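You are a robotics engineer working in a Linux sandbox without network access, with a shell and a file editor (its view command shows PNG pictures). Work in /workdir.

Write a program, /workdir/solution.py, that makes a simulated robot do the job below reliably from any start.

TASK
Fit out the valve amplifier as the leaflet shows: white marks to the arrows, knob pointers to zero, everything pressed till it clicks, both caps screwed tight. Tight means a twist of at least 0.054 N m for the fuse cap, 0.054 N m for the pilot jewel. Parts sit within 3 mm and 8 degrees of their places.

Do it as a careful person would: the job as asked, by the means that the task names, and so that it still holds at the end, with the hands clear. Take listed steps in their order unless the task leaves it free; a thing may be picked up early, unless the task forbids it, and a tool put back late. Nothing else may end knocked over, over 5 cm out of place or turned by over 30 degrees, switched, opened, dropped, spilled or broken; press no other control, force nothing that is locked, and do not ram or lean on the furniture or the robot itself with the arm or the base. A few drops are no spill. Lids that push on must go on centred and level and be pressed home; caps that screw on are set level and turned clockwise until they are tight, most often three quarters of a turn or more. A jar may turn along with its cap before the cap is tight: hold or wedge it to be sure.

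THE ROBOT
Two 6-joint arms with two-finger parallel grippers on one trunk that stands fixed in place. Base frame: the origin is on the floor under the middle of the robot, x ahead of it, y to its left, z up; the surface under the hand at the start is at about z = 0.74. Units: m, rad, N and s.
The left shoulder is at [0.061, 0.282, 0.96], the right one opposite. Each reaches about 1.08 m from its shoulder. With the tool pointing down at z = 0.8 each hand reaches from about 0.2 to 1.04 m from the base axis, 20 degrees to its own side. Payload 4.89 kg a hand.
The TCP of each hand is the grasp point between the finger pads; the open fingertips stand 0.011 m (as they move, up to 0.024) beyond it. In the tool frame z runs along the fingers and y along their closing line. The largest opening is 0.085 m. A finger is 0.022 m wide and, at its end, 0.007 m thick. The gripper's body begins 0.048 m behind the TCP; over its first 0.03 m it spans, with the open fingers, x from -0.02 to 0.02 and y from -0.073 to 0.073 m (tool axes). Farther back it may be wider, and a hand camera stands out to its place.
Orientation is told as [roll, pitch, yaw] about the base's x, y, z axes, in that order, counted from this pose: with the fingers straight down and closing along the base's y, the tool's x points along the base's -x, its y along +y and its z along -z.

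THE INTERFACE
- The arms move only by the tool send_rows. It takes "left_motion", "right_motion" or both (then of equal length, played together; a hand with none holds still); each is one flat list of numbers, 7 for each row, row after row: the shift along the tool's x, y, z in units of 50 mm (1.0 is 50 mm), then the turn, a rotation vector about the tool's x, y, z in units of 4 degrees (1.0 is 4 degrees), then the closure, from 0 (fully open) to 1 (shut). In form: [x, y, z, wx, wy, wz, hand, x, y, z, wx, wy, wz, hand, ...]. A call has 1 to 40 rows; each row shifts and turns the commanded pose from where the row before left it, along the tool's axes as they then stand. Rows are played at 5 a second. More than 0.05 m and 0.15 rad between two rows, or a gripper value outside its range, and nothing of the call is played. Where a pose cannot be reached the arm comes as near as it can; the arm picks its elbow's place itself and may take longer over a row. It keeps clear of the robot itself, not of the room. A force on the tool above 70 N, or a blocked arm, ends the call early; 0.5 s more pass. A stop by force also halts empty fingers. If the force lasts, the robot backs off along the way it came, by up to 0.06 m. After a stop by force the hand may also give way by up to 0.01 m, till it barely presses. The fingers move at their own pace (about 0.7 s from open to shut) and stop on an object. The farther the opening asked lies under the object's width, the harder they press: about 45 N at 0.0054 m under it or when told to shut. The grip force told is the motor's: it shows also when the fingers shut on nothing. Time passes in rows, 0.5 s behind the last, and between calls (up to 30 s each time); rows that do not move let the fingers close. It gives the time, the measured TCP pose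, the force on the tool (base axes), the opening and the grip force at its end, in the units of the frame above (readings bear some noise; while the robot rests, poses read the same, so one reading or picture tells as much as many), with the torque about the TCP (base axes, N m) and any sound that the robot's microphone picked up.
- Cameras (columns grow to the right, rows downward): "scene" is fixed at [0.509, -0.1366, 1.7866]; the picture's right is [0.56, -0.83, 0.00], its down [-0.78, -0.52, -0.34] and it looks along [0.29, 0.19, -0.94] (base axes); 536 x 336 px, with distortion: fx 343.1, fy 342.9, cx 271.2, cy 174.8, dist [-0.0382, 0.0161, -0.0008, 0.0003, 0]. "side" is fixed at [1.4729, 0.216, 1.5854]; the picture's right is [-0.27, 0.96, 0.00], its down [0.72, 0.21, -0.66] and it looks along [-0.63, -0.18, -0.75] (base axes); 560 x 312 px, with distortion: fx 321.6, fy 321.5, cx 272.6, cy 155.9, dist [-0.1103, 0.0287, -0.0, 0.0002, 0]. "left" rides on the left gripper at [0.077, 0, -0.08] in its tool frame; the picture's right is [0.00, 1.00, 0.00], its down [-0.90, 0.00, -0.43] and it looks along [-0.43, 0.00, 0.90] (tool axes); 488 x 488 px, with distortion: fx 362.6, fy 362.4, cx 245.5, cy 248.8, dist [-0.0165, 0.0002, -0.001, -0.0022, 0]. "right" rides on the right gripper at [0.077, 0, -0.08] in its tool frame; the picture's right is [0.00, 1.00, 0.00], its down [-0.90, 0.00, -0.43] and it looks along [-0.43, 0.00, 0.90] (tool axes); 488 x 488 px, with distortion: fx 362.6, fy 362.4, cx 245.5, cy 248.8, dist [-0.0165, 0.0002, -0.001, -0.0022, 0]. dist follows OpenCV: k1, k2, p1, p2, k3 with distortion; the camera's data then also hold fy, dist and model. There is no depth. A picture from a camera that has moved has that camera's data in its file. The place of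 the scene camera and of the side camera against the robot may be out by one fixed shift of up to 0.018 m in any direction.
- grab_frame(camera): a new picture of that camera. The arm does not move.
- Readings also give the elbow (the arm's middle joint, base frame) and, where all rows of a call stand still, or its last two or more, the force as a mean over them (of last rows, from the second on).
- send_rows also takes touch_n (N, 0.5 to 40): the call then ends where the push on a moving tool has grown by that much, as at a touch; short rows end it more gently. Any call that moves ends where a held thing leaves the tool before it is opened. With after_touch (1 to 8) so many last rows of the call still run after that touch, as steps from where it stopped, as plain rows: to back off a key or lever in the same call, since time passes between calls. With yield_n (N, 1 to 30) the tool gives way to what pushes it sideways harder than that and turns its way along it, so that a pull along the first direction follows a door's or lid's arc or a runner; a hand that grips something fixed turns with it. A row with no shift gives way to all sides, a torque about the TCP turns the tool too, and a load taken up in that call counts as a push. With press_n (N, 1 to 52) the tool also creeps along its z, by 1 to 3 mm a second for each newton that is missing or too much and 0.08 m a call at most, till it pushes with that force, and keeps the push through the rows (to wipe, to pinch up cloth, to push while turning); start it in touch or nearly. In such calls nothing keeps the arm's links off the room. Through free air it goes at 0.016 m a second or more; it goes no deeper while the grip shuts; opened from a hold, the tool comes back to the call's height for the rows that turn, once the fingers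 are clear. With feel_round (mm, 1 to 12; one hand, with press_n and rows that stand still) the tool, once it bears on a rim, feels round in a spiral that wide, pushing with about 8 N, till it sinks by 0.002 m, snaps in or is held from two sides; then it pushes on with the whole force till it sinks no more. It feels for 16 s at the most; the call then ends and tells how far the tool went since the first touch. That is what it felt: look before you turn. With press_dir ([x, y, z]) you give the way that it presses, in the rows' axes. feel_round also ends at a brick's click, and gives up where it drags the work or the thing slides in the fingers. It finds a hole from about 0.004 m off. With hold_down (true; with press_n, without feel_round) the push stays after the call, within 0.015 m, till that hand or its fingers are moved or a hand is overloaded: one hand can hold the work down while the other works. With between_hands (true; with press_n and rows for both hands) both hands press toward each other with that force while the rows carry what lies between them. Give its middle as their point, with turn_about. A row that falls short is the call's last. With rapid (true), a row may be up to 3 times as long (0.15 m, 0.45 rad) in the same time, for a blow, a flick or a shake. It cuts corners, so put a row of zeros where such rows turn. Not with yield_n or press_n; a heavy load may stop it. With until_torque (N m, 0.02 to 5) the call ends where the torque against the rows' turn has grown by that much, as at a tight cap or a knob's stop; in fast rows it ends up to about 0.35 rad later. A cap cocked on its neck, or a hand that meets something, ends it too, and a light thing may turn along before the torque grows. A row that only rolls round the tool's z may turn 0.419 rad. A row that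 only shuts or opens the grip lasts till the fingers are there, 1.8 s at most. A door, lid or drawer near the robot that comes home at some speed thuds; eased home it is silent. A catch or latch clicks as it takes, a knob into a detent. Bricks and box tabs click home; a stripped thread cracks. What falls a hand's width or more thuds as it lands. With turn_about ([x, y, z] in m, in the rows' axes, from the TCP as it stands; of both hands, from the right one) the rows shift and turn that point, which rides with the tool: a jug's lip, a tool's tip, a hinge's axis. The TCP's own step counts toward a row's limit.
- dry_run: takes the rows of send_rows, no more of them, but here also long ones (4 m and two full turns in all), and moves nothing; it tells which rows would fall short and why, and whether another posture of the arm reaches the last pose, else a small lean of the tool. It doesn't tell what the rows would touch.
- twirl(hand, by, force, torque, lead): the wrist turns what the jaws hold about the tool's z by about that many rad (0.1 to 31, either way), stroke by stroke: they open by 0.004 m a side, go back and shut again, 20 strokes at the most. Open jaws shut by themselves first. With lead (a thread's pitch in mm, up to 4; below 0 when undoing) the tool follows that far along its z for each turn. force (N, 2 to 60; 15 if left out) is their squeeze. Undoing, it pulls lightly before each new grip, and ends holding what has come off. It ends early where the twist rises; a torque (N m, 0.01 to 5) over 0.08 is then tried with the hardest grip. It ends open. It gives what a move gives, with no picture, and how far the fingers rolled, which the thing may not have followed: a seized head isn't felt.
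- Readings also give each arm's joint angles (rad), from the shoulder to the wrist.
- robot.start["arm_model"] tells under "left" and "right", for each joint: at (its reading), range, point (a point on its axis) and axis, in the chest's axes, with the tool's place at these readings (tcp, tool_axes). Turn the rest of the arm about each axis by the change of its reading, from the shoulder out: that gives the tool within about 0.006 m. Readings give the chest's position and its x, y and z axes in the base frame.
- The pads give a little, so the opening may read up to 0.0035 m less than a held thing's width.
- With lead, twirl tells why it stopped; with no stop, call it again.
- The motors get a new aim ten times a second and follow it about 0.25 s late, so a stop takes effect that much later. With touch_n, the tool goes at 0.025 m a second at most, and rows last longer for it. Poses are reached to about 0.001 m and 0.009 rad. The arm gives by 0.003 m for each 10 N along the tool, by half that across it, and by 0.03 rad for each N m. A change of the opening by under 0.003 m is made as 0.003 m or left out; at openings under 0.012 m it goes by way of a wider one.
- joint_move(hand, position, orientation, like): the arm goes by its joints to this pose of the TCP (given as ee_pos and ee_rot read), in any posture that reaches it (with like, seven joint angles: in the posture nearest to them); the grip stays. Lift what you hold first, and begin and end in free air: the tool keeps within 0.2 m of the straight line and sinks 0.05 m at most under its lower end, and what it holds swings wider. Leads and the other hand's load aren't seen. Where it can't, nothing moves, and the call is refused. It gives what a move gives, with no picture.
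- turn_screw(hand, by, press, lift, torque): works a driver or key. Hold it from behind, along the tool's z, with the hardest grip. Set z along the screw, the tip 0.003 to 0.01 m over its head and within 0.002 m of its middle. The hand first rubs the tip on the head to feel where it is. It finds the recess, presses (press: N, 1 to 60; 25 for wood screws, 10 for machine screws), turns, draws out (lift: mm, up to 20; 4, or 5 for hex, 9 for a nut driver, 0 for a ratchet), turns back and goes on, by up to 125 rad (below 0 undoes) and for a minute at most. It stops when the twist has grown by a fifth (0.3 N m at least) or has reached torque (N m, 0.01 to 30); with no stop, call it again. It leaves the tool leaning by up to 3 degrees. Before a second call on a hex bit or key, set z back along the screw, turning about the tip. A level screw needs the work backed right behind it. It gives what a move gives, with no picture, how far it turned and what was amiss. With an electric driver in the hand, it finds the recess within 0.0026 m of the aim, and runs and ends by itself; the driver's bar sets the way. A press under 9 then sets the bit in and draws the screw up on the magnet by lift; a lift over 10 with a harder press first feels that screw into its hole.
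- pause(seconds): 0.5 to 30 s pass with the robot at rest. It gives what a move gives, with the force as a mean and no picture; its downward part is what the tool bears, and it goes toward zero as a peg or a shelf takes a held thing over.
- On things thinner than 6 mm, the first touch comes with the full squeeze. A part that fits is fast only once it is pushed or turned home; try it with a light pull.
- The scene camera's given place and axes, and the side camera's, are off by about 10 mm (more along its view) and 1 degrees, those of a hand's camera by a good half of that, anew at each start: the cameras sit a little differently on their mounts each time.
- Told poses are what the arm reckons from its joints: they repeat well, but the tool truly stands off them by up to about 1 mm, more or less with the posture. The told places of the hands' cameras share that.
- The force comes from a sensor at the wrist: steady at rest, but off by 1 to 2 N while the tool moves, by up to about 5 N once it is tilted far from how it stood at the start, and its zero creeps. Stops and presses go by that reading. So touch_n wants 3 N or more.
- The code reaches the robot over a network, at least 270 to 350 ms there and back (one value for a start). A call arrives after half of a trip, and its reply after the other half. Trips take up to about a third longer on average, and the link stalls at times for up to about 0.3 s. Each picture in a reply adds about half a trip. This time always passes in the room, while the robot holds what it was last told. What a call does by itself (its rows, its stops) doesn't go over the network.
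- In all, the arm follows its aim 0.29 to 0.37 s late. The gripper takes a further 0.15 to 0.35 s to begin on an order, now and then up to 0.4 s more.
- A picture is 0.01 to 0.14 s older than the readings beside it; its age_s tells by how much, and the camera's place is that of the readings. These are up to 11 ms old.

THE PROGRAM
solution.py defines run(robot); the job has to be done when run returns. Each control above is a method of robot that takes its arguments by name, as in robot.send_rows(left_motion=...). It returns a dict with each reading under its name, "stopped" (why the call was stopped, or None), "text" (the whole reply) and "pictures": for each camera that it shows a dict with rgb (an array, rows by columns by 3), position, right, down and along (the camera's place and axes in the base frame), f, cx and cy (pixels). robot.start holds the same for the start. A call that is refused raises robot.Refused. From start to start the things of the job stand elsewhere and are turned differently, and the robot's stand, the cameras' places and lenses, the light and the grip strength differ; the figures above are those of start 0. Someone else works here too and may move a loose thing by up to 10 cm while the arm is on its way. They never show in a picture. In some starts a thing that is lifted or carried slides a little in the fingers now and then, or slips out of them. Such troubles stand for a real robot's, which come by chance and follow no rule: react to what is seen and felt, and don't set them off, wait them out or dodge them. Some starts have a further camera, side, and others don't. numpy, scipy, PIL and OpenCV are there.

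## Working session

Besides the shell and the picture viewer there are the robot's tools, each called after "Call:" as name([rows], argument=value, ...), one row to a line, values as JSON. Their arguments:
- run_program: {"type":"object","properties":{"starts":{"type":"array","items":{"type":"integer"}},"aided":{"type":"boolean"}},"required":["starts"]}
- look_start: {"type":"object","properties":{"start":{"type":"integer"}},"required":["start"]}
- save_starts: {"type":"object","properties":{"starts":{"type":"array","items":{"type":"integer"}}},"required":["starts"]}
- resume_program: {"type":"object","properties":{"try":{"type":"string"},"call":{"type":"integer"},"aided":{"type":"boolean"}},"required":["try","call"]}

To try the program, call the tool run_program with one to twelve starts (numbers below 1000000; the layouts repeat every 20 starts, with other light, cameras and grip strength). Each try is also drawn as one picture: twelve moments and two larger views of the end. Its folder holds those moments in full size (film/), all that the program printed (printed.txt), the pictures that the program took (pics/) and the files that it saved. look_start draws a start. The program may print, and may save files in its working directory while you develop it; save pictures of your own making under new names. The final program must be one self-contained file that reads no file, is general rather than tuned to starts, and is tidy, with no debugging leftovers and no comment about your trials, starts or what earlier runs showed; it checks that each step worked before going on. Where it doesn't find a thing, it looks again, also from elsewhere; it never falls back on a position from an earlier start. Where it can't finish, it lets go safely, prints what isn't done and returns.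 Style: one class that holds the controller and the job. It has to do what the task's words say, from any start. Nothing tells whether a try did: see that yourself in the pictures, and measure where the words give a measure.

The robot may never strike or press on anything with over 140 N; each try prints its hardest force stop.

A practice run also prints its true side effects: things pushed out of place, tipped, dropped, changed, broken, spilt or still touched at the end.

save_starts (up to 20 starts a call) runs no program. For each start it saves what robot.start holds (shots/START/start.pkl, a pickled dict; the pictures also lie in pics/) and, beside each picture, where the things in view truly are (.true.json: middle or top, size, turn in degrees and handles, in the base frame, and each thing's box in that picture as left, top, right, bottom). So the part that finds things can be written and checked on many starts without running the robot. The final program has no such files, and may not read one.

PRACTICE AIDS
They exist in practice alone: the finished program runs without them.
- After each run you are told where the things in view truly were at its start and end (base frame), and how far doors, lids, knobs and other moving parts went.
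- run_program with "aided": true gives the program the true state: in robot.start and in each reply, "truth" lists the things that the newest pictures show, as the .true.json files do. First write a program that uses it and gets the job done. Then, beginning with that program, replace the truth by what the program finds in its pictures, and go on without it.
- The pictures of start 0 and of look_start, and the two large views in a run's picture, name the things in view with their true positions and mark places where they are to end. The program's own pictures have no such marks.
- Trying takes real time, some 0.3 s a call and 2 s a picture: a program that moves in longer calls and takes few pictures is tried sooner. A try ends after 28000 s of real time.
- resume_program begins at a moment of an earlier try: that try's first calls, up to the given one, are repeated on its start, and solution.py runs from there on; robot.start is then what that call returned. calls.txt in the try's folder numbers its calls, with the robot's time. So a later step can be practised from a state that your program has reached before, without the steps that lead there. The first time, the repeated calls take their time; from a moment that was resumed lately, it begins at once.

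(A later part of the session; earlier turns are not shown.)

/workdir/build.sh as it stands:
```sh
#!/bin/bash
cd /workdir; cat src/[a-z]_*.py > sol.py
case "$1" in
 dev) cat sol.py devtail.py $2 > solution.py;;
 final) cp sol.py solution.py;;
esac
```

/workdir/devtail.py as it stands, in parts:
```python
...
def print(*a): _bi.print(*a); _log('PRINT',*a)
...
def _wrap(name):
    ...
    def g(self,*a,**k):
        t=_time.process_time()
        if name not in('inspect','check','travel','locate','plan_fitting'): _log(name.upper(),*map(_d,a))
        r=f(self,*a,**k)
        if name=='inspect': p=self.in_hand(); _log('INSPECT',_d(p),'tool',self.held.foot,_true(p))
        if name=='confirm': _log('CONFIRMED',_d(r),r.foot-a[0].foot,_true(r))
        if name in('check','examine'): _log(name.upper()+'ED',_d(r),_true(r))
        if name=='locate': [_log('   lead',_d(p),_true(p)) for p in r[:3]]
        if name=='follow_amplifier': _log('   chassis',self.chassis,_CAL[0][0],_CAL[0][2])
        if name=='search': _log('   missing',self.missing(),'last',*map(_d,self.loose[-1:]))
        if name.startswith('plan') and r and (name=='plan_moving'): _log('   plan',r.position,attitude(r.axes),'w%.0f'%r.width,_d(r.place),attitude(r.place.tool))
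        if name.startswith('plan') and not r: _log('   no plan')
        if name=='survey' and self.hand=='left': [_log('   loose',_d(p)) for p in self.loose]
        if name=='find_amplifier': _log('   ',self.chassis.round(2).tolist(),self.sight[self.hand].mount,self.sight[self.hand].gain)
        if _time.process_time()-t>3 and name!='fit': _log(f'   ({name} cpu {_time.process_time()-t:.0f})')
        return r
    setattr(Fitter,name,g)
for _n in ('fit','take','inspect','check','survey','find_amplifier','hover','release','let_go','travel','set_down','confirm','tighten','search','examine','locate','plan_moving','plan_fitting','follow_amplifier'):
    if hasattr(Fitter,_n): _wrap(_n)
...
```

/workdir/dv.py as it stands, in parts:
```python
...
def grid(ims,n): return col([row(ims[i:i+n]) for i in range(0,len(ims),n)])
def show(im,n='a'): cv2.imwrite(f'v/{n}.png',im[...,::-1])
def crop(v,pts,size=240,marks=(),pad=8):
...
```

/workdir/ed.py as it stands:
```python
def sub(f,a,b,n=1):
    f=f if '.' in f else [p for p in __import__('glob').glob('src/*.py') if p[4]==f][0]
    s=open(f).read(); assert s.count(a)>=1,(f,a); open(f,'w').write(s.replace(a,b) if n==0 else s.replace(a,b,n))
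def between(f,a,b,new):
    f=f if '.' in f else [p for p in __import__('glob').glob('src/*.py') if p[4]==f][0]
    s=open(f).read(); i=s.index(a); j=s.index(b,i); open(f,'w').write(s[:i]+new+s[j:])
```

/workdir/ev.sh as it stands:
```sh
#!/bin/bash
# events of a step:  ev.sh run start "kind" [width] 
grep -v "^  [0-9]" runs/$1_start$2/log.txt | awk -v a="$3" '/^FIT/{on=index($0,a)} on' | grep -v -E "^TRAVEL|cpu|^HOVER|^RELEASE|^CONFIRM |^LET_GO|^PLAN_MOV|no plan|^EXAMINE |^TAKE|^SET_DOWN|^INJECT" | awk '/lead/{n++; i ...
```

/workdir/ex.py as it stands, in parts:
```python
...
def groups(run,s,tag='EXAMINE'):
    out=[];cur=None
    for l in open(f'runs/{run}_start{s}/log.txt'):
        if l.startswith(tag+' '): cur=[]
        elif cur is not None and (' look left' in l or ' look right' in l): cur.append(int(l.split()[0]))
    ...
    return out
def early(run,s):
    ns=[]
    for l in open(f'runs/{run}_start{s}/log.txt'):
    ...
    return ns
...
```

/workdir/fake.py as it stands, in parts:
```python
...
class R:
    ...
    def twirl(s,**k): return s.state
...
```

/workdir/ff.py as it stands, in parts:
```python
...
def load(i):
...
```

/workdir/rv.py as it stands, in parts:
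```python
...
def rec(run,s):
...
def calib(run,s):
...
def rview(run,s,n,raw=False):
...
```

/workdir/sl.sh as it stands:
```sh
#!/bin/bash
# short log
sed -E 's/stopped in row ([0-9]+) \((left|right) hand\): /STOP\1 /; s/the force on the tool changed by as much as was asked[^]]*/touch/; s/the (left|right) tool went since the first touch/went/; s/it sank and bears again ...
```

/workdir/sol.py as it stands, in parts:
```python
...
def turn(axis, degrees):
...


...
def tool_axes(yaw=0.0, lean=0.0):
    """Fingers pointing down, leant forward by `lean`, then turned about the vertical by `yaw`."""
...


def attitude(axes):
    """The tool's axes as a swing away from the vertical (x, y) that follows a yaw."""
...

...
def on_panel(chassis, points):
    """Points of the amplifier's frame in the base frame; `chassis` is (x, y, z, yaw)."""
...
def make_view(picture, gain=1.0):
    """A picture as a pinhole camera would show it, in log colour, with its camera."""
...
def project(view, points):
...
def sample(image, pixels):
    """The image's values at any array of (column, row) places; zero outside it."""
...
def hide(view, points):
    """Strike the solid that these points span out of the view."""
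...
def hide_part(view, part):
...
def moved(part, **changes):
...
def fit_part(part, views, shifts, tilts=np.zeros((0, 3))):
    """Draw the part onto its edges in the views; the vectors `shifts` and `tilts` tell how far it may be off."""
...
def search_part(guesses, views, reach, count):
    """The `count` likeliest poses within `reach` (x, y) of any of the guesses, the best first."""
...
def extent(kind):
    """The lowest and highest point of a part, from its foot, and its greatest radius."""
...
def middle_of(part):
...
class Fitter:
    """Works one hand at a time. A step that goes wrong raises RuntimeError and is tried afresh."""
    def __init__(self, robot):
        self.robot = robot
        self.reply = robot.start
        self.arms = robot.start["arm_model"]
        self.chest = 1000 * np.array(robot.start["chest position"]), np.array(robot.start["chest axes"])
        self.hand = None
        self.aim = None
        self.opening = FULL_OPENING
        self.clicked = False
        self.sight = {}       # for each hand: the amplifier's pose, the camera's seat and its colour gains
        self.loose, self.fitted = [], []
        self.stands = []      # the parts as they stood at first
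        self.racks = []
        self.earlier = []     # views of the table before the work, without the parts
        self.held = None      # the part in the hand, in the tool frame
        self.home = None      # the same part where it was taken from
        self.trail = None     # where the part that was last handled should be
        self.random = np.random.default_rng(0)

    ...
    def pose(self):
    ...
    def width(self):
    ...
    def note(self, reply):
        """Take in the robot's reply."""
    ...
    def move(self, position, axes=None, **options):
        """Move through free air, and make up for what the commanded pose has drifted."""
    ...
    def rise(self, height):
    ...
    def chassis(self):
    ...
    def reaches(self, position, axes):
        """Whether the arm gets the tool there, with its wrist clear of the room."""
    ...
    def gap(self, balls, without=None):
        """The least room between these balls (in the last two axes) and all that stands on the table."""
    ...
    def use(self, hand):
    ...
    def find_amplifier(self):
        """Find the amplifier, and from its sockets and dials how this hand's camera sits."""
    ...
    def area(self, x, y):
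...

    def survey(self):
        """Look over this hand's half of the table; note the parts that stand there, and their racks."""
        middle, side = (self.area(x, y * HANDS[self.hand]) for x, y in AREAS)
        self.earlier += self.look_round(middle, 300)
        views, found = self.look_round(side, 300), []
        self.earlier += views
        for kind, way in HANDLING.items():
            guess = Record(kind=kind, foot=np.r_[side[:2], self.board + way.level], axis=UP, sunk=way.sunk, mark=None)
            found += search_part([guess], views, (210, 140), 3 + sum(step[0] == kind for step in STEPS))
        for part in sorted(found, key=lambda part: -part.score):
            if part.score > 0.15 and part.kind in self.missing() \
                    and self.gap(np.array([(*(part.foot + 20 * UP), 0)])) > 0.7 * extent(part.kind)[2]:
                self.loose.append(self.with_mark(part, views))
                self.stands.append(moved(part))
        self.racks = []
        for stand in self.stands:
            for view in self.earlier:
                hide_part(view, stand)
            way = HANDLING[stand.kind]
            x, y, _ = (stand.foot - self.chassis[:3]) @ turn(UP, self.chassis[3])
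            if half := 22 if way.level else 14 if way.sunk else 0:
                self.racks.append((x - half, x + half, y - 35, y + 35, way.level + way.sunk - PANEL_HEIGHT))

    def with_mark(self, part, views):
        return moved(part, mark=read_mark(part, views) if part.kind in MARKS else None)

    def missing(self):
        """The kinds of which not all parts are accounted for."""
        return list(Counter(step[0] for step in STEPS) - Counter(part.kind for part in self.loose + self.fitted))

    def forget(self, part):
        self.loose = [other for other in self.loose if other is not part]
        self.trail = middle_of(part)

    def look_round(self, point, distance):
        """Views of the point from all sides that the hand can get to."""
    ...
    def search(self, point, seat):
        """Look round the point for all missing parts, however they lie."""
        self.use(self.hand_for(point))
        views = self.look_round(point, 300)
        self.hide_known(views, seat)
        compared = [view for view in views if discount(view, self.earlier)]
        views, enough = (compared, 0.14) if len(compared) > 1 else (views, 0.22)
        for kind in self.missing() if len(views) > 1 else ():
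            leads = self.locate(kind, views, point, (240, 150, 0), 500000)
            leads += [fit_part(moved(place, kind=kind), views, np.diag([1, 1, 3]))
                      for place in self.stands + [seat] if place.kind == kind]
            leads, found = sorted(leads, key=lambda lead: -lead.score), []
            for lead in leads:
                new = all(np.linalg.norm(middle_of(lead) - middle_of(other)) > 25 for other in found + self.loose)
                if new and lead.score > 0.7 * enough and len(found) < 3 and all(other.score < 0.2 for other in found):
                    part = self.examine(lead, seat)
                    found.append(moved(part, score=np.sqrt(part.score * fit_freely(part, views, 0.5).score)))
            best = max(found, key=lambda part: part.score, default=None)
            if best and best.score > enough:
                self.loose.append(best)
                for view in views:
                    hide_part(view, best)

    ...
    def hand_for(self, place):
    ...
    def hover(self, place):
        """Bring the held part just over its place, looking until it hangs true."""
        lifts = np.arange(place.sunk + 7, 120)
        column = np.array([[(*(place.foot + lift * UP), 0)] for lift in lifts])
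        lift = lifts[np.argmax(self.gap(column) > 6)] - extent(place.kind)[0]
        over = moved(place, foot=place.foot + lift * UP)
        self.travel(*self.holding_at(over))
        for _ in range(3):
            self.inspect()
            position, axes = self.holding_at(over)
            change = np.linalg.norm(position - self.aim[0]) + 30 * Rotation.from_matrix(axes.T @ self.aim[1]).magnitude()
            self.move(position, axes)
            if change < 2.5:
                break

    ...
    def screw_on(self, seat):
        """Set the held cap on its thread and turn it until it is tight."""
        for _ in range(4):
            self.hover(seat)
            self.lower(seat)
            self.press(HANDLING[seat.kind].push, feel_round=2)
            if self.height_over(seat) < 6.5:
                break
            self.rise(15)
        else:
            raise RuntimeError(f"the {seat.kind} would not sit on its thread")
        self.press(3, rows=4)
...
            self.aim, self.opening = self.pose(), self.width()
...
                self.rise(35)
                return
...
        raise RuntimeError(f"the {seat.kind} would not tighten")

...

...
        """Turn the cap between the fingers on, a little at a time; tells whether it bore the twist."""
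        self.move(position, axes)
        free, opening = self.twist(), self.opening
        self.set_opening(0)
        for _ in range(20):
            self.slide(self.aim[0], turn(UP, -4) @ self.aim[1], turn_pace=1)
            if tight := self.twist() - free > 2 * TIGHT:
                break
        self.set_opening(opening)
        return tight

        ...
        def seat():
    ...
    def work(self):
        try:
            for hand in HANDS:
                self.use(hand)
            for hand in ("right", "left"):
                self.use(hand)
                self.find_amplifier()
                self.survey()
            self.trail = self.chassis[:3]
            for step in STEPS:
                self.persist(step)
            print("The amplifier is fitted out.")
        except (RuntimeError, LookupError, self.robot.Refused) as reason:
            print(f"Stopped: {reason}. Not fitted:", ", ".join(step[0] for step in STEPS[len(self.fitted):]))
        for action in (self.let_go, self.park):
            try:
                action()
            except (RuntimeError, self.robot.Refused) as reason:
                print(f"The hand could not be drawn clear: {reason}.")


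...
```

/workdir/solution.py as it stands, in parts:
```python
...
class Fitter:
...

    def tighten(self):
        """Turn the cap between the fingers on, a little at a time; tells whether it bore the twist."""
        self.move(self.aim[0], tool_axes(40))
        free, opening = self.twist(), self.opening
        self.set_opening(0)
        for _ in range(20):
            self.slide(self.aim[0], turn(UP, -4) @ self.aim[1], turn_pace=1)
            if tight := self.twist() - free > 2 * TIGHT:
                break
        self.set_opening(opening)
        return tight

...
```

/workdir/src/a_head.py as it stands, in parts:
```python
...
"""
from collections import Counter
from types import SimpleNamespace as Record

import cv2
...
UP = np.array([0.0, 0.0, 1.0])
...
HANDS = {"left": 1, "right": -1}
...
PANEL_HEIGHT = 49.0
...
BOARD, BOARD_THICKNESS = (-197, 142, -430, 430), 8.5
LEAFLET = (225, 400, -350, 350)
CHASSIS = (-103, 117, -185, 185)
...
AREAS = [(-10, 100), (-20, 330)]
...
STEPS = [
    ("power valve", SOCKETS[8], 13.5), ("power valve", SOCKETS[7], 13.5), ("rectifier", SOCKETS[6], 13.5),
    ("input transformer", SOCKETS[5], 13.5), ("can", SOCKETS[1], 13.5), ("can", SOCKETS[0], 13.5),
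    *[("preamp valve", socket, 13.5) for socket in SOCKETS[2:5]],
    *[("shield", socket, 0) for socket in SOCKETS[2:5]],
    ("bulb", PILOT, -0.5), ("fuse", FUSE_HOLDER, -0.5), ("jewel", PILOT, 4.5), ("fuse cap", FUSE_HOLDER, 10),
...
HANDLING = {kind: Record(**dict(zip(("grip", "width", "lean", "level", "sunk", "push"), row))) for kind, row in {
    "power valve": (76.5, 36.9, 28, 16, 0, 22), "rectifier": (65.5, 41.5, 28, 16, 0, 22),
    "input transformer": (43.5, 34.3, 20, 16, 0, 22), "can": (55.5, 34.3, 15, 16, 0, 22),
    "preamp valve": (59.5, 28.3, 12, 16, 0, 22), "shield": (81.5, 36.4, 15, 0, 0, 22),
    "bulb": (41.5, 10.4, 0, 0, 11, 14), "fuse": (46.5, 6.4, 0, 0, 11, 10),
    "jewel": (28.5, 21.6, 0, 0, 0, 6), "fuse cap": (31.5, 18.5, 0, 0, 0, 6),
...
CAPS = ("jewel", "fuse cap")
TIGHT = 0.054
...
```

```bash
cd /workdir; python - <<'E'
from ed import *
between('e','        self.held = None\n        for _ in range(5):','        raise RuntimeError(f"the {seat.kind} would not tighten")','''        self.held, middle = None, self.aim[0]
        for _ in range(24):
            stroke = np.radians(attitude(self.aim[1])[2] - self.chassis[3] + STROKE)
            self.note(self.robot.twirl(hand=self.hand, by=float(stroke), force=15, torque=0.07, lead=1.5))
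            self.aim, self.opening = self.pose(), self.width()
            back = np.r_[middle[:2], self.aim[0][2]], tool_axes(self.chassis[3] + STROKE)
            if self.reply["stopped"] and self.tighten(*back):
                self.rise(35)
                return
            self.move(*back)
''')
sub('e','def tighten(self):','def tighten(self, position, axes):')
sub('e','self.move(self.aim[0], tool_axes(40))','self.move(position, axes)')
sub('a','TIGHT = 0.054','TIGHT = 0.054\nSTROKE = 42.0   # caps are turned in strokes of this much to either side, which keeps the fingers off the cans')
E
./build.sh; cat > t31.py <<'E'
from ex import *
import sys,time
for run,s in [('019',s) for s in (0,1,3,4,5,8,9,10)]:
    ns=early(run,s)[-6:]; vs=[rview(run,s,n) for n in ns]; sg=calib(run,s)['left']
    p=Record(kind='fuse',foot=np.r_[on_panel(sg.chassis,(-20,330,0))[:2],sg.chassis[2]-49.],axis=UP,sunk=11,mark=None)
    t=time.time(); r=search_part([p],vs,(210,140),16)
    print(s,round(time.time()-t,1),[(round(float(x.score),2),'T' if np.linalg.norm(x.foot[:2]-(758,335))<4 else 'b' if np.linalg.norm(x.foot[:2]-(758,265))<6 else '') for x in r[:6]])
    rec.cache_clear()
E
OMP_NUM_THREADS=1 python t31.py; grep -h "EXAMINEED <fuse \[7" runs/01[789]*/log.txt | cut -c1-130 | head
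```

```text
0 2.9 [(0.15, 'T'), (0.1, ''), (0.09, 'b'), (0.08, ''), (0.08, ''), (0.07, '')]
1 3.0 [(0.19, 'T'), (0.11, 'b'), (0.09, ''), (0.09, ''), (0.08, ''), (0.08, '')]
3 3.2 [(0.17, 'T'), (0.1, ''), (0.1, 'b'), (0.07, ''), (0.06, ''), (0.06, '')]
4 3.2 [(0.12, 'T'), (0.1, 'b'), (0.08, ''), (0.07, ''), (0.06, ''), (0.06, '')]
5 3.3 [(0.19, 'T'), (0.11, ''), (0.1, ''), (0.08, ''), (0.07, ''), (0.07, '')]
8 3.2 [(0.13, ''), (0.12, 'T'), (0.1, ''), (0.09, ''), (0.08, 'b'), (0.08, '')]
9 3.2 [(0.18, 'T'), (0.12, 'b'), (0.1, ''), (0.08, ''), (0.08, ''), (0.07, '')]
10 3.2 [(0.17, 'T'), (0.11, 'b'), (0.09, ''), (0.09, ''), (0.07, ''), (0.07, '')]
EXAMINEED <fuse [741.5 -76.3 798. ] ax[-0.3 99.9 -3.5] m- s0.27> TRUE valve shi d[  98.6 -164.4   -6.5] mark -180.0 tilt 0
EXAMINEED <fuse [731.4  59.1 819.6] ax[ 36.4  37.1 -85.4] m- s0.20> TRUE pilot bul d[31.8 55.1  5.8] mark -180.0 tilt 0
EXAMINEED <fuse [728.3 167.8 824.1] ax[ 38.    0.9 -92.5] m- s0.15> TRUE pilot bul d[ 34.7 -47.9   2.5] mark -180.0 tilt 0
EXAMINEED <fuse [762.6  -7.5 814.8] ax[ 85.2  14.2 -50.4] m- s0.16> TRUE preamp va d[60.  -4.8 30.1] mark -180.0 tilt 0
EXAMINEED <fuse [739.9 -75.3 797.1] ax[ 1.  99.9 -3.7] m- s0.20> TRUE preamp va d[ 96.9 -10.5  40.4] mark -179.0 tilt 0
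EXAMINEED <fuse [786.6 341.3 752.3] ax[95.5 29.7 -1.8] m- s0.35> TRUE mains fus d[-0.7  0.  -0.1] mark -162.0 tilt 90
EXAMINEED <fuse [786.5 340.7 753. ] ax[95.9 28.2 -4.3] m- s0.37> TRUE mains fus d[-0.6 -0.1 -0.4] mark -163.0 tilt 90
EXAMINEED <fuse [786.5 343.2 753. ] ax[96.8 24.4 -5.3] m- s0.34> TRUE mains fus d[-0.7 -0.  -0.2] mark -165.0 tilt 90
EXAMINEED <fuse [742.  -76.1 799.4] ax[-0.2 99.8 -5.9] m- s0.23> TRUE valve shi d[  98.  -164.6   -7.4] mark -180.0 tilt 0
EXAMINEED <fuse [700.5 347.8 751.9] ax[99.9  4.4 -2.1] m- s0.31> TRUE mains fus d[-0.2  0.5  0.4] mark -177.0 tilt 90
```

```bash
cd /workdir; grep -h "CHECKED <fuse \[75[789]" runs/01[6789]*/log.txt | grep -o " s0\.[0-9]*" | tr -d '\n'; echo; for k in "bulb" "jewel" "fuse cap" "cream knob" "black knob" "red knob" shield "preamp valve" "power valve" rectifier can "input transformer"; do echo -n "$k: "; grep -h "loose <$k \[" runs/01[789]*/log.txt | grep -o "s0\.[0-9]*" | sort | sed -n '1p;2p;$p' | tr '\n' ' '; echo; done; ./ev.sh 019 5 "FIT rectifier" 150 | head -30;  ./ev.sh 019 10 "FIT rectifier" 150 | head -20
```

```text
 s0.27 s0.38 s0.25 s0.41 s0.31 s0.37 s0.31 s0.39 s0.25 s0.41 s0.19 s0.28 s0.31 s0.30 s0.29 s0.33 s0.29 s0.38
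bulb: s0.20 s0.23 s0.40 
jewel: s0.15 s0.22 s0.30 
fuse cap: s0.16 s0.42 s0.56 
cream knob: s0.20 s0.20 s0.44 
black knob: s0.40 s0.41 s0.57 
red knob: s0.41 s0.41 s0.52 
shield: s0.37 s0.37 s0.52 
preamp valve: s0.27 s0.28 s0.41 
power valve: s0.24 s0.24 s0.40 
rectifier: s0.21 s0.25 s0.37 
can: s0.23 s0.23 s0.54 
input transformer: s0.20 s0.27 s0.36 
FIT rectifier (80, 55) 13.5
CHK <rectifier [926.5 406 765.1] ax[0 0 100] m-164.1 s0.38> T[-1.5 -1 -0.9] m-165.0 tilt 0
CHK <rectifier [926.8 405.8 765.3] ax[0 0 100] m-164.4 s0.37> T[-1.8 -0.8 -1.1] m-165.0 tilt 0
!!: the rectifier slipped out of the fingers.
FOLLOW_AMPLIFIER
 chassis [838.5 20.6 797.9 0 ] [838.4 20.9 798.8 0.2] 59
FIT rectifier (80, 55) 13.5
SEARCH [817.4 350 779.7]
 lead <rectifier [1056.3 417.3 778.8] ax[16.1 -98.7 2.6] m- s0.12> T[51.6 4.9 -21.8] m101.0 tilt 86
EXD <rectifier [1094 417.9 773.8] ax[38.4 -89.8 -21.5] m- s0.11> T[5.5 1 -7.7] m101.0 tilt 86
 lead <rectifier [1112.9 423.4 753 ] ax[7.4 -99 12.3] m- s0.25> T[-1.7 -1 0.4] m101.0 tilt 86
EXD <rectifier [1112.9 423.4 753 ] ax[7.4 -99 12.3] m179.1 s0.25> T[-1.7 -1 0.4] m101.0 tilt 86
 missing [] last <rectifier [1112.9 423.4 753 ] ax[7.4 -99 12.3] m179.1 s0.25>
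!!: no grip on the rectifier would do.
FOLLOW_AMPLIFIER
 chassis [837.1 20 798.7 -0.1] [837.2 20.1 798.8 0.2] 58
FIT rectifier (80, 55) 13.5
SEARCH [817.4 350 779.7]
 lead <rectifier [1062.7 339.1 781.5] ax[-21.9 97.6 0.4] m- s0.08> T[59.5 9.1 -23.7] m101.0 tilt 86
 missing ['rectifier'] last <fuse [760.1 336.4 749 ] ax[0 0 100] m- s0.19>
SEARCH [827.2 120 779.7]
 lead <rectifier [884.7 258 856.8] ax[49.9 -4.1 -86.6] m- s0.03> T[-63.5 8.6 -37.1] m169.0 tilt 0
 missing ['rectifier'] last <fuse [760.1 336.4 749 ] ax[0 0 100] m- s0.19>
SEARCH [827 -80 779.7]
 lead <rectifier [999.3 -160.6 755 ] ax[-64.9 66.2 37.3] m- s0.01> T[-49.8 -89.4 21.9] m175.0 tilt 0
 missing ['rectifier'] last <fuse [760.1 336.4 749 ] ax[0 0 100] m- s0.19>
SEARCH [816.7 -310 779.7]
 lead <rectifier [961 -180.5 748.2] ax[-13.4 7.3 98.8] m- s0.02> T[-31 -47.3 5.5] m175.0 tilt 0
 missing ['rectifier'] last <fuse [760.1 336.4 749 ] ax[0 0 100] m- s0.19>
SEARCH [907.5 409.9 779.7]
FIT rectifier (80, 55) 13.5
CHK <rectifier [924.5 405.5 763.6] ax[0 0 100] m-163.2 s0.37> T[0.5 -0.5 0.7] m-165.0 tilt 0
CHK <rectifier [924.9 405.3 763.7] ax[0 0 100] m-164.3 s0.38> T[0.1 -0.3 0.6] m-165.0 tilt 0
!!: the rectifier slipped out of the fingers.
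FOLLOW_AMPLIFIER
 chassis [836.2 20.2 796.4 0 ] [836 20.3 796.7 -0.1] 57
FIT rectifier (80, 55) 13.5
SEARCH [817.7 350.2 779.4]
 lead <rectifier [1048 401.7 765.9] ax[1.7 -99.9 4.4] m- s0.12> T[24.4 2 -8.5] m-100.0 tilt 84
EXD <rectifier [1076.1 396 757.1] ax[-51.6 -74.1 43 ] m- s0.08> T[16.4 -2 -14.3] m-100.0 tilt 84
 missing ['rectifier'] last <fuse [757.3 335.6 748.9] ax[0 0 100] m- s0.17>
SEARCH [827.4 120.2 779.4]
 lead <rectifier [919.1 248.6 787.4] ax[-37.2 27.7 88.6] m- s0.03> T[-65 6 -33.9] m169.0 tilt 0
 missing ['rectifier'] last <fuse [757.3 335.6 748.9] ax[0 0 100] m- s0.17>
SEARCH [827.1 -79.8 779.4]
 lead <rectifier [1023.9 -79.4 741.2] ax[-61.8 -4 78.5] m- s0.02> T[-83.6 30.9 77.2] m-180.0 tilt 0
 missing ['rectifier'] last <fuse [757.3 335.6 748.9] ax[0 0 100] m- s0.17>
SEARCH [816.8 -309.8 779.4]
 lead <rectifier [654.1 -463.8 841.5] ax[22 26.6 -93.9] m- s0.02> T[177.6 88.7 -15.1] m-180.0 tilt 0
 missing ['rectifier'] last <fuse [757.3 335.6 748.9] ax[0 0 100] m- s0.17>
```

```bash
cd /workdir; OMP_NUM_THREADS=1 python - <<'E'
from ex import *
st,R=rec('019',5)
F=Fitter(Record(start=st)); F.hand='left'
for y in (385,200):
  for lean in (0,20,40,50,60,70):
    print(y,lean,max([x for x in range(900,1200,10) if F.reaches(np.array([x,y,765.]),tool_axes(0,lean))],default=None),end=' | ')
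  print()
g=groups('019',5)
for ns,p,l in g:
    if p.kind=='rectifier': print(ns,l); n=ns
ims=[rgb(rview('019',5,k).image)[::-1,::-1] for k in n[:2]]
show(row(ims+[cv2.resize(st['pictures']['scene']['rgb'],None,fx=1.2,fy=1.2)]))
E
```

```text
385 0 970 | 385 20 1050 | 385 40 1100 | 385 50 1110 | 385 60 1120 | 385 70 1110 | 
200 0 940 | 200 20 1020 | 200 40 1070 | 200 50 1090 | 200 60 1090 | 200 70 1080 | 
[175, 177, 179, 183, 185, 187] EXAMINEED <rectifier [1094.   417.9  773.8] ax[ 38.4 -89.8 -21.5] m- s0.11> TRUE rectifier d[ 5.5  1.  -7.7] mark 101.0 tilt 86
[189, 193, 195, 197, 199] EXAMINEED <rectifier [1112.9  423.4  753. ] ax[  7.4 -99.   12.3] m179.1 s0.25> TRUE rectifier d[-1.7 -1.   0.4] mark 101.0 tilt 86
```

View /workdir/v/a.png

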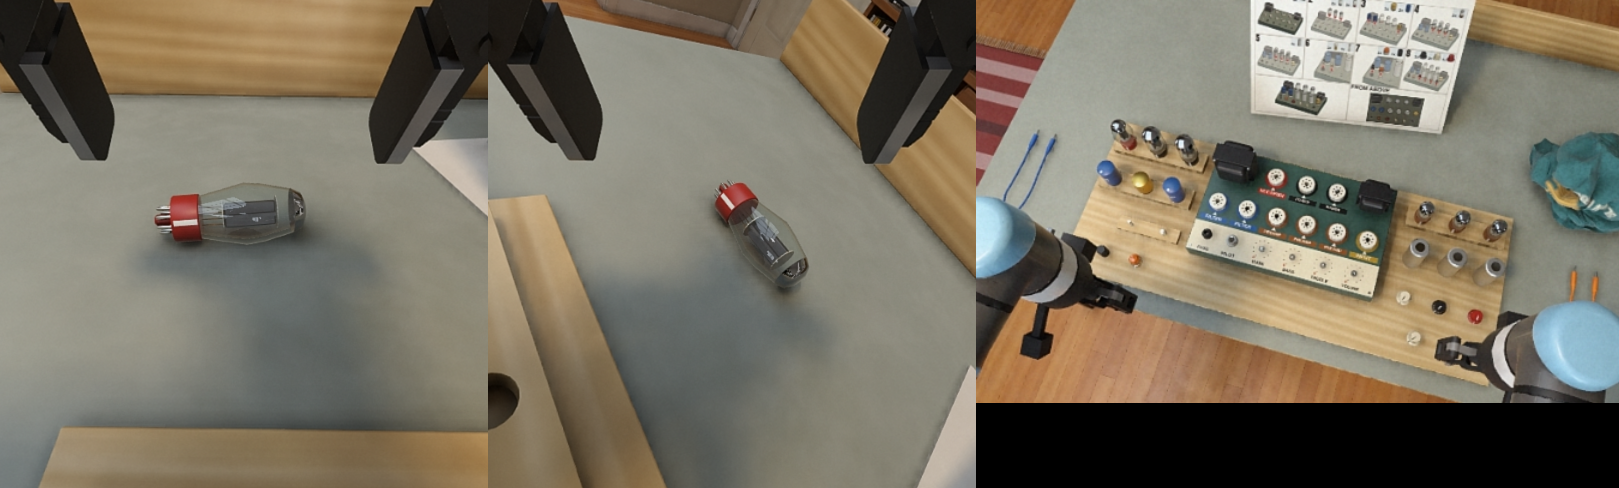

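```bash
cd /workdir; ls shots | tr '\n' ' '; OMP_NUM_THREADS=1 python - <<'E'
from ex import *
import os
ims=[]
for s in sorted(os.listdir('shots'),key=int)[:20:4]+['1']:
    st=pickle.load(open(f'shots/{s}/start.pkl','rb'))
    v=make_view(st['pictures']['scene'])
    x,y=np.meshgrid(np.arange(1400,500,-2.5),np.arange(750,-750,-2.5),indexing='ij')
    im=rgb(sample(v.image,project(v,np.dstack([x,y,0*x+740])))).copy()
    for X in range(600,1400,100):
        for Y in range(-700,701,100): cv2.circle(im,(int((750-Y)/2.5),int((1400-X)/2.5)),1,(255,0,255) if X!=1000 and Y else (0,255,0),-1)
    ims.append(im)
show(grid(ims,3))
E
```

```text
0 1 10 11 12 13 14 15 16 17 18 19 2 3 4 5 6 7 8 9 
```

View /workdir/v/a.png

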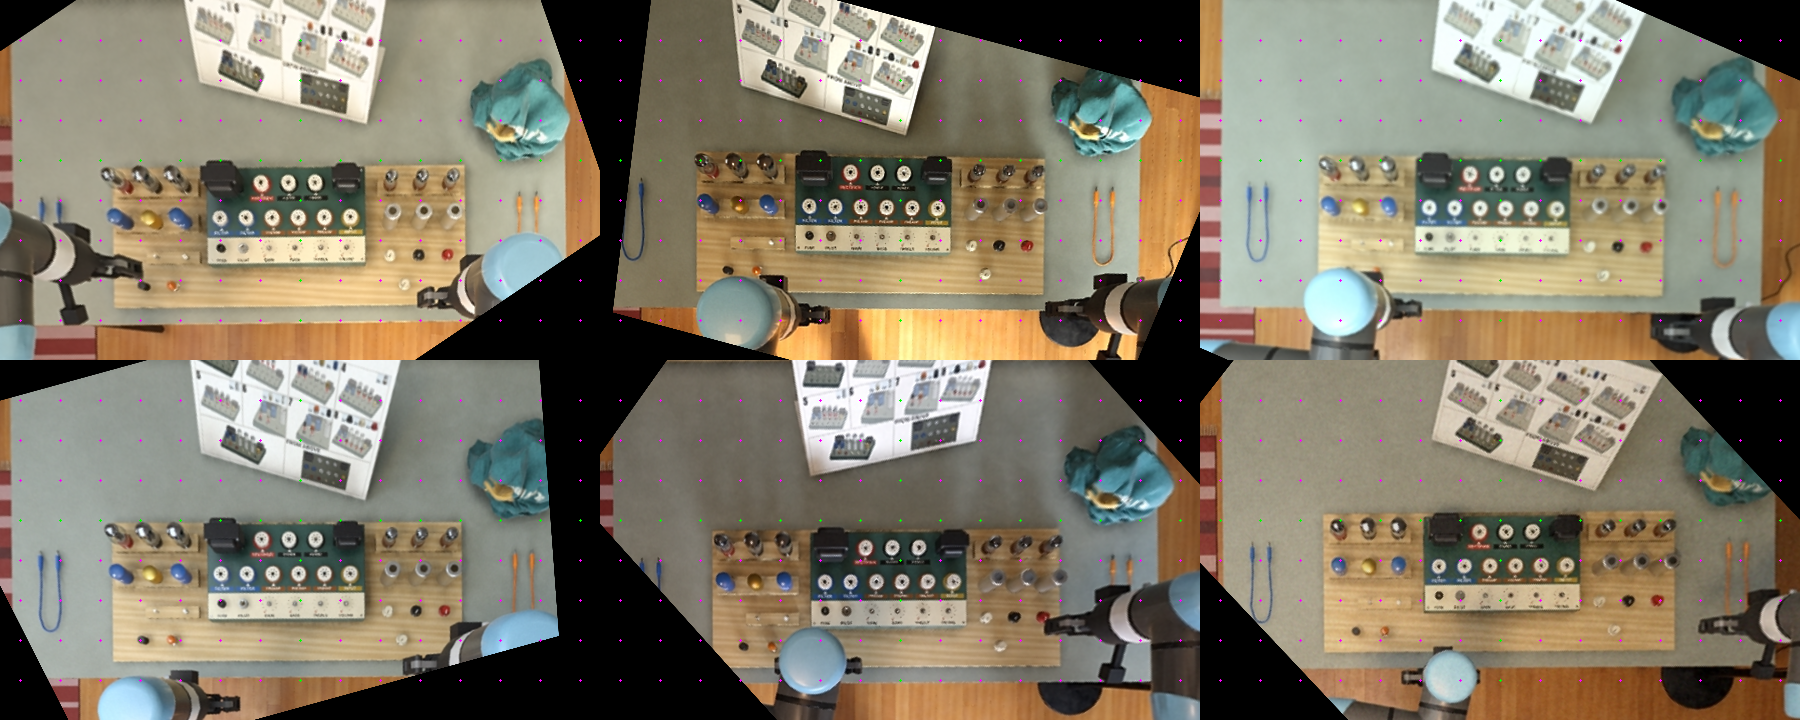

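```bash
cd /workdir; python - <<'E'
from ed import *
sub('a','LEAFLET = (225, 400, -350, 350)','LEAFLET = (225, 400, -265, 265)')
between('e','    def survey(self):','    def with_mark(','''    def survey(self):
        """Look over this hand's half of the table; gives what may be parts that stand there."""
        middle, side = (self.area(x, y * HANDS[self.hand]) for x, y in AREAS)
        self.earlier += self.look_round(middle, 300)
        views, leads = self.look_round(side, 300), []
        self.earlier += views
        for kind, way in HANDLING.items():
            guess = Record(kind=kind, foot=np.r_[side[:2], self.board + way.level], axis=UP, sunk=way.sunk, mark=None)
            count = 16 if way.sunk else 3 + sum(step[0] == kind for step in STEPS)
            leads += [self.with_mark(part, views) for part in search_part([guess], views, (210, 140), count)]
        return leads

    def take_stock(self, leads):
        """Note the parts and their racks; a doubtful lead gets a closer look first."""
        for part in sorted(leads, key=lambda part: -part.score):
            if part.score > 0.07 and part.kind in self.missing() \\
                    and self.gap(np.array([(*(part.foot + 20 * UP), 0)])) > 0.7 * extent(part.kind)[2]:
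                if part.score < 0.2:
                    self.use(self.hand_for(part.foot))
                    views = self.look_round(middle_of(part), 180)
                    part = self.with_mark(fit_part(part, views, 1.5 * np.eye(3)), views) if views else part
                if part.score > 0.17:
                    self.loose.append(part)
                    self.stands.append(moved(part))
        for stand in self.stands:
            for view in self.earlier:
                hide_part(view, stand)
            way = HANDLING[stand.kind]
            x, y, _ = (stand.foot - self.chassis[:3]) @ turn(UP, self.chassis[3])
            if half := 22 if way.level else 14 if way.sunk else 0:
                self.racks.append((x - half, x + half, y - 35, y + 35, way.level + way.sunk - PANEL_HEIGHT))

''')
sub('e','''            for hand in ("right", "left"):
                self.use(hand)
                self.find_amplifier()
                self.survey()
''','''            leads = []
            for hand in ("right", "left"):
                self.use(hand)
                self.find_amplifier()
                leads += self.survey()
            self.take_stock(leads)
''')
sub('devtail.py',"if name=='survey' and self.hand=='left':","if name=='take_stock':")
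sub('devtail.py',"'survey',","'survey','take_stock',")
E
./build.sh; grep -n -B9 "fingers met" runs/019_start0/log.txt runs/019_start4/log.txt | grep -v -E "look|TRAVEL" | sed -E 's/^[^ ]*log.txt[-:]//; s/  */ /g' | cut -c1-200
```

```text
499-TAKE <power valve [904.5 314.1 777. ] ax[-96.4 -23.1 12.8] m- s0.35> 
500- 344 t=804 l send_1 p=[866.6 311.4 880.4] r=[ 0. -0.2 -120.1] F=[-0.4 0. -0.9] Tz=0.01 w=38.0 
501- 345 t=809 l send_21 p=[887. 299.3 880.2] r=[ 12.8 -34.7 4.6] F=[-0.1 1.5 -0.1] Tz=-0.13 w=38.0 
502- 346 t=810 l send_2 p=[887.1 299.2 832.9] r=[ 12.9 -34.6 4.5] F=[0. 0.8 0. ] Tz=-0.05 w=38.0 
504-CHECKED <power valve [905. 314.4 777. ] ax[-96.4 -23.1 12.8] m- s0.28> TRUE power val d[-1.5 0.3 0.2] mark 167.0 tilt 84
505- 348 t=812 l send_1 p=[887.1 299.3 832.9] r=[ 12.9 -34.6 4.5] F=[ 0.1 1.1 -0.3] Tz=-0.08 w=38.0 
506- 349 t=814 l send_1 p=[888.7 300.3 832.3] r=[ 13.1 -35.1 4.9] F=[-0.2 1.3 0.1] Tz=-0.12 w=38.0 
507- 350 t=816 l send_4 {'touch_n': 6} p=[887.1 305.4 803.3] r=[ 13.1 -35. 4.9] F=[ 0.7 1. -0.2] Tz=-0.05 w=38.0 ['stopped in row 4 (left hand): the force on the tool changed by as much as was asked; 
508:PRINT Setback: the fingers met something on their way to the power valve.
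--
1190- plan [756.9 308.9 779.8] [-34.7 -1. 90.7] w11 <bulb [757.1 264.7 748.6] ax[ 0. 0. 100.] m- s0.31> [ -8.5 -50.6 -9.5]
1191- (plan_moving cpu 11)
1192-TAKE <bulb [757.7 269.5 763.5] ax[-1.6 99.7 6.9] m- s0.31> 
1193- 840 t=1791 l send_1 p=[761.6 291.7 865.9] r=[ -0.2 -0.2 -120. ] F=[-0.6 -1.4 0.1] Tz=0.0 w=16.1 
1194- 841 t=1799 l send_31 p=[756.8 308.7 814.8] r=[-0.3 34.7 90.8] F=[-4. 1.1 0.7] Tz=0.28 w=16.1 
1196-CHECKED <bulb [757.7 269.9 763.6] ax[-1.6 99.7 6.9] m- s0.26> TRUE pilot bul d[ 0.6 -0.9 0.4] mark 139.0 tilt 87
1197- 843 t=1800 l send_1 p=[756.7 308.8 815.2] r=[-0.4 34.7 90.7] F=[-3.9 1.5 0.8] Tz=0.26 w=16.1 
1198- 844 t=1803 l send_4 {'touch_n': 6} p=[757. 309.1 786.1] r=[-0.3 34.7 90.7] F=[-4.1 1. 1.6] Tz=0.26 w=16.1 ['stopped in row 4 (left hand): the force on the tool changed by as much as was asked; t
1199:PRINT Setback: the fingers met something on their way to the bulb.
--
1264- plan [758.6 307.2 783.3] [-31.2 3.5 90.5] w11 <bulb [757.1 264.7 748.6] ax[ 0. 0. 100.] m- s0.30> [ -2.1 -55.3 -2.1]
1265- (plan_moving cpu 11)
1266-TAKE <bulb [757.1 269.4 764.1] ax[ 1.2 99.8 5.9] m- s0.30> 
1267- 889 t=1911 l send_1 p=[761.4 292.8 866.3] r=[ -0.1 0.2 -119.7] F=[-0.9 -1. 0.4] Tz=0.01 w=19.6 
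1268- 890 t=1918 l send_31 p=[760.6 306.8 818.1] r=[ 4.3 30.8 91.9] F=[-3.5 1.5 1.4] Tz=0.24 w=19.6 
1270-CHECKED <bulb [757.3 270.2 763.9] ax[ 1.2 99.8 5.9] m- s0.22> TRUE pilot bul d[ 0.6 -1.1 0.2] mark 139.0 tilt 87
1271- 892 t=1920 l send_1 p=[761. 307.6 817.9] r=[ 4.3 30.8 91.7] F=[-3.1 1.4 1.5] Tz=0.21 w=19.6 
1272- 893 t=1923 l send_4 {'touch_n': 6} p=[758.9 307.9 787.2] r=[ 4.2 30.9 91.7] F=[-3.9 1. 2.3] Tz=0.25 w=19.6 ['stopped in row 4 (left hand): the force on the tool changed by as much as was asked; 
1273:PRINT Setback: the fingers met something on their way to the bulb.
--
1635- plan [738.9 -68.5 818.8] [ 0.2 -9.1 90.3] w6 <fuse [691.6 -43. 752.3] ax[-57.4 81.9 0. ] m- s0.26> [ -0.4 -0.3 -55. ]
1636- (plan_moving cpu 9)
1637-TAKE <fuse [742.3 -45.1 797.3] ax[ 0.3 -100. 0.7] m- s0.26> 
1638- 1137 t=2483 r send_1 p=[747.4 -53.2 898.3] r=[ -0.3 0.2 -119.8] F=[-0.1 -0.4 1.3] Tz=0.0 w=17.5 
1639- 1138 t=2490 r send_28 p=[734.1 -69.1 853.1] r=[-9.1 -0.3 90.5] F=[ 0.2 -0.4 0.9] Tz=0.01 w=17.5 
1641-CHECKED <fuse [742.4 -45.9 797.3] ax[ 0.3 -100. 0.7] m- s0.25> TRUE preamp va d[94.6 -8.4 40.6] mark -179.0 tilt 0
1642- 1140 t=2491 r send_1 p=[734.1 -69.1 853.2] r=[-9.1 -0.3 90.3] F=[ 0.1 -0.3 0.6] Tz=0.02 w=17.5 
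1643- 1141 t=2494 r send_4 {'touch_n': 6} p=[739.4 -69.4 822.7] r=[-9. -0.3 90.3] F=[ 0.1 -0.4 1.9] Tz=0.02 w=17.5 ['stopped in row 4 (right hand): the force on the tool changed by as much as was aske
1644:PRINT Setback: the fingers met something on their way to the fuse.
```

```bash
cd /workdir; OMP_NUM_THREADS=1 python - <<'E'
from ex import *
ims=[]
for s,n,c in ((4,838,(757,290,765)),(4,828,(757,290,765)),(4,842,(757,290,765)),(0,343,(870,310,785)),(0,333,(870,310,785)),(0,347,(870,310,785))):
    v=rview('019',s,n); ims.append(crop(v,[np.array(c)+d*(40 if s==4 else 65) for d in np.vstack([np.eye(3),-np.eye(3)])],330))
show(grid(ims,3))
E
grep -n "plan \[" runs/019_start0/log.txt | head -3 | sed 's/  */ /g'
```

```text
497: plan [886.1 306.1 797.9] [ 16.5 -33. 8.6] w31 <power valve [925.7 264.8 764. ] ax[ 0. 0. 100.] m- s0.35> [-43.2 -18.6 113.3]
576: plan [880.6 304.2 797. ] [14.4 3. 12.3] w37 <power valve [708.2 206.2 766.2] ax[-57.4 -81.9 -0. ] m- s0.33> [ 4.8 -3.3 55. ]
631: plan [678.4 168.4 777.1] [ 34. -33.7 59.7] w37 <power valve [925.7 264.8 764. ] ax[ 0. 0. 100.] m- s0.38> [-43.7 8.8 78.7]
```

View /workdir/v/a.png

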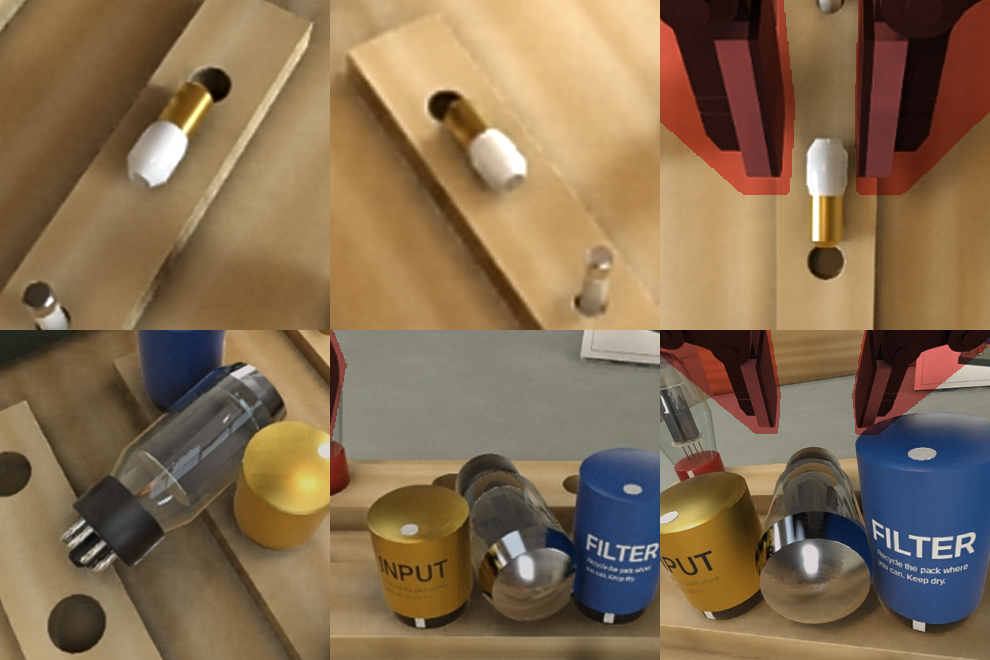

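```bash
cd /workdir; python - <<'E'
from ed import *
sub('e','''        views, enough = (compared, 0.14) if len(compared) > 1 else (views, 0.22)
''','''        views, enough = (compared, 0.14) if len(compared) > 1 else (views, 0.22)
        for view in views if len(compared) < 2 else ():
            hide(view, on_panel(self.chassis, list(product(CHASSIS[:2], CHASSIS[2:], (0, -PANEL_HEIGHT)))))
''')
sub('a','from collections import Counter\n','from collections import Counter\nfrom itertools import product\n')
E
./build.sh dev; python -c "import solution"; rm -rf runs/016_*/rec.pkl runs/017*/rec.pkl; df -h . | tail -1
```

```text
/dev/vda        252G   11G   71G  14% /
```

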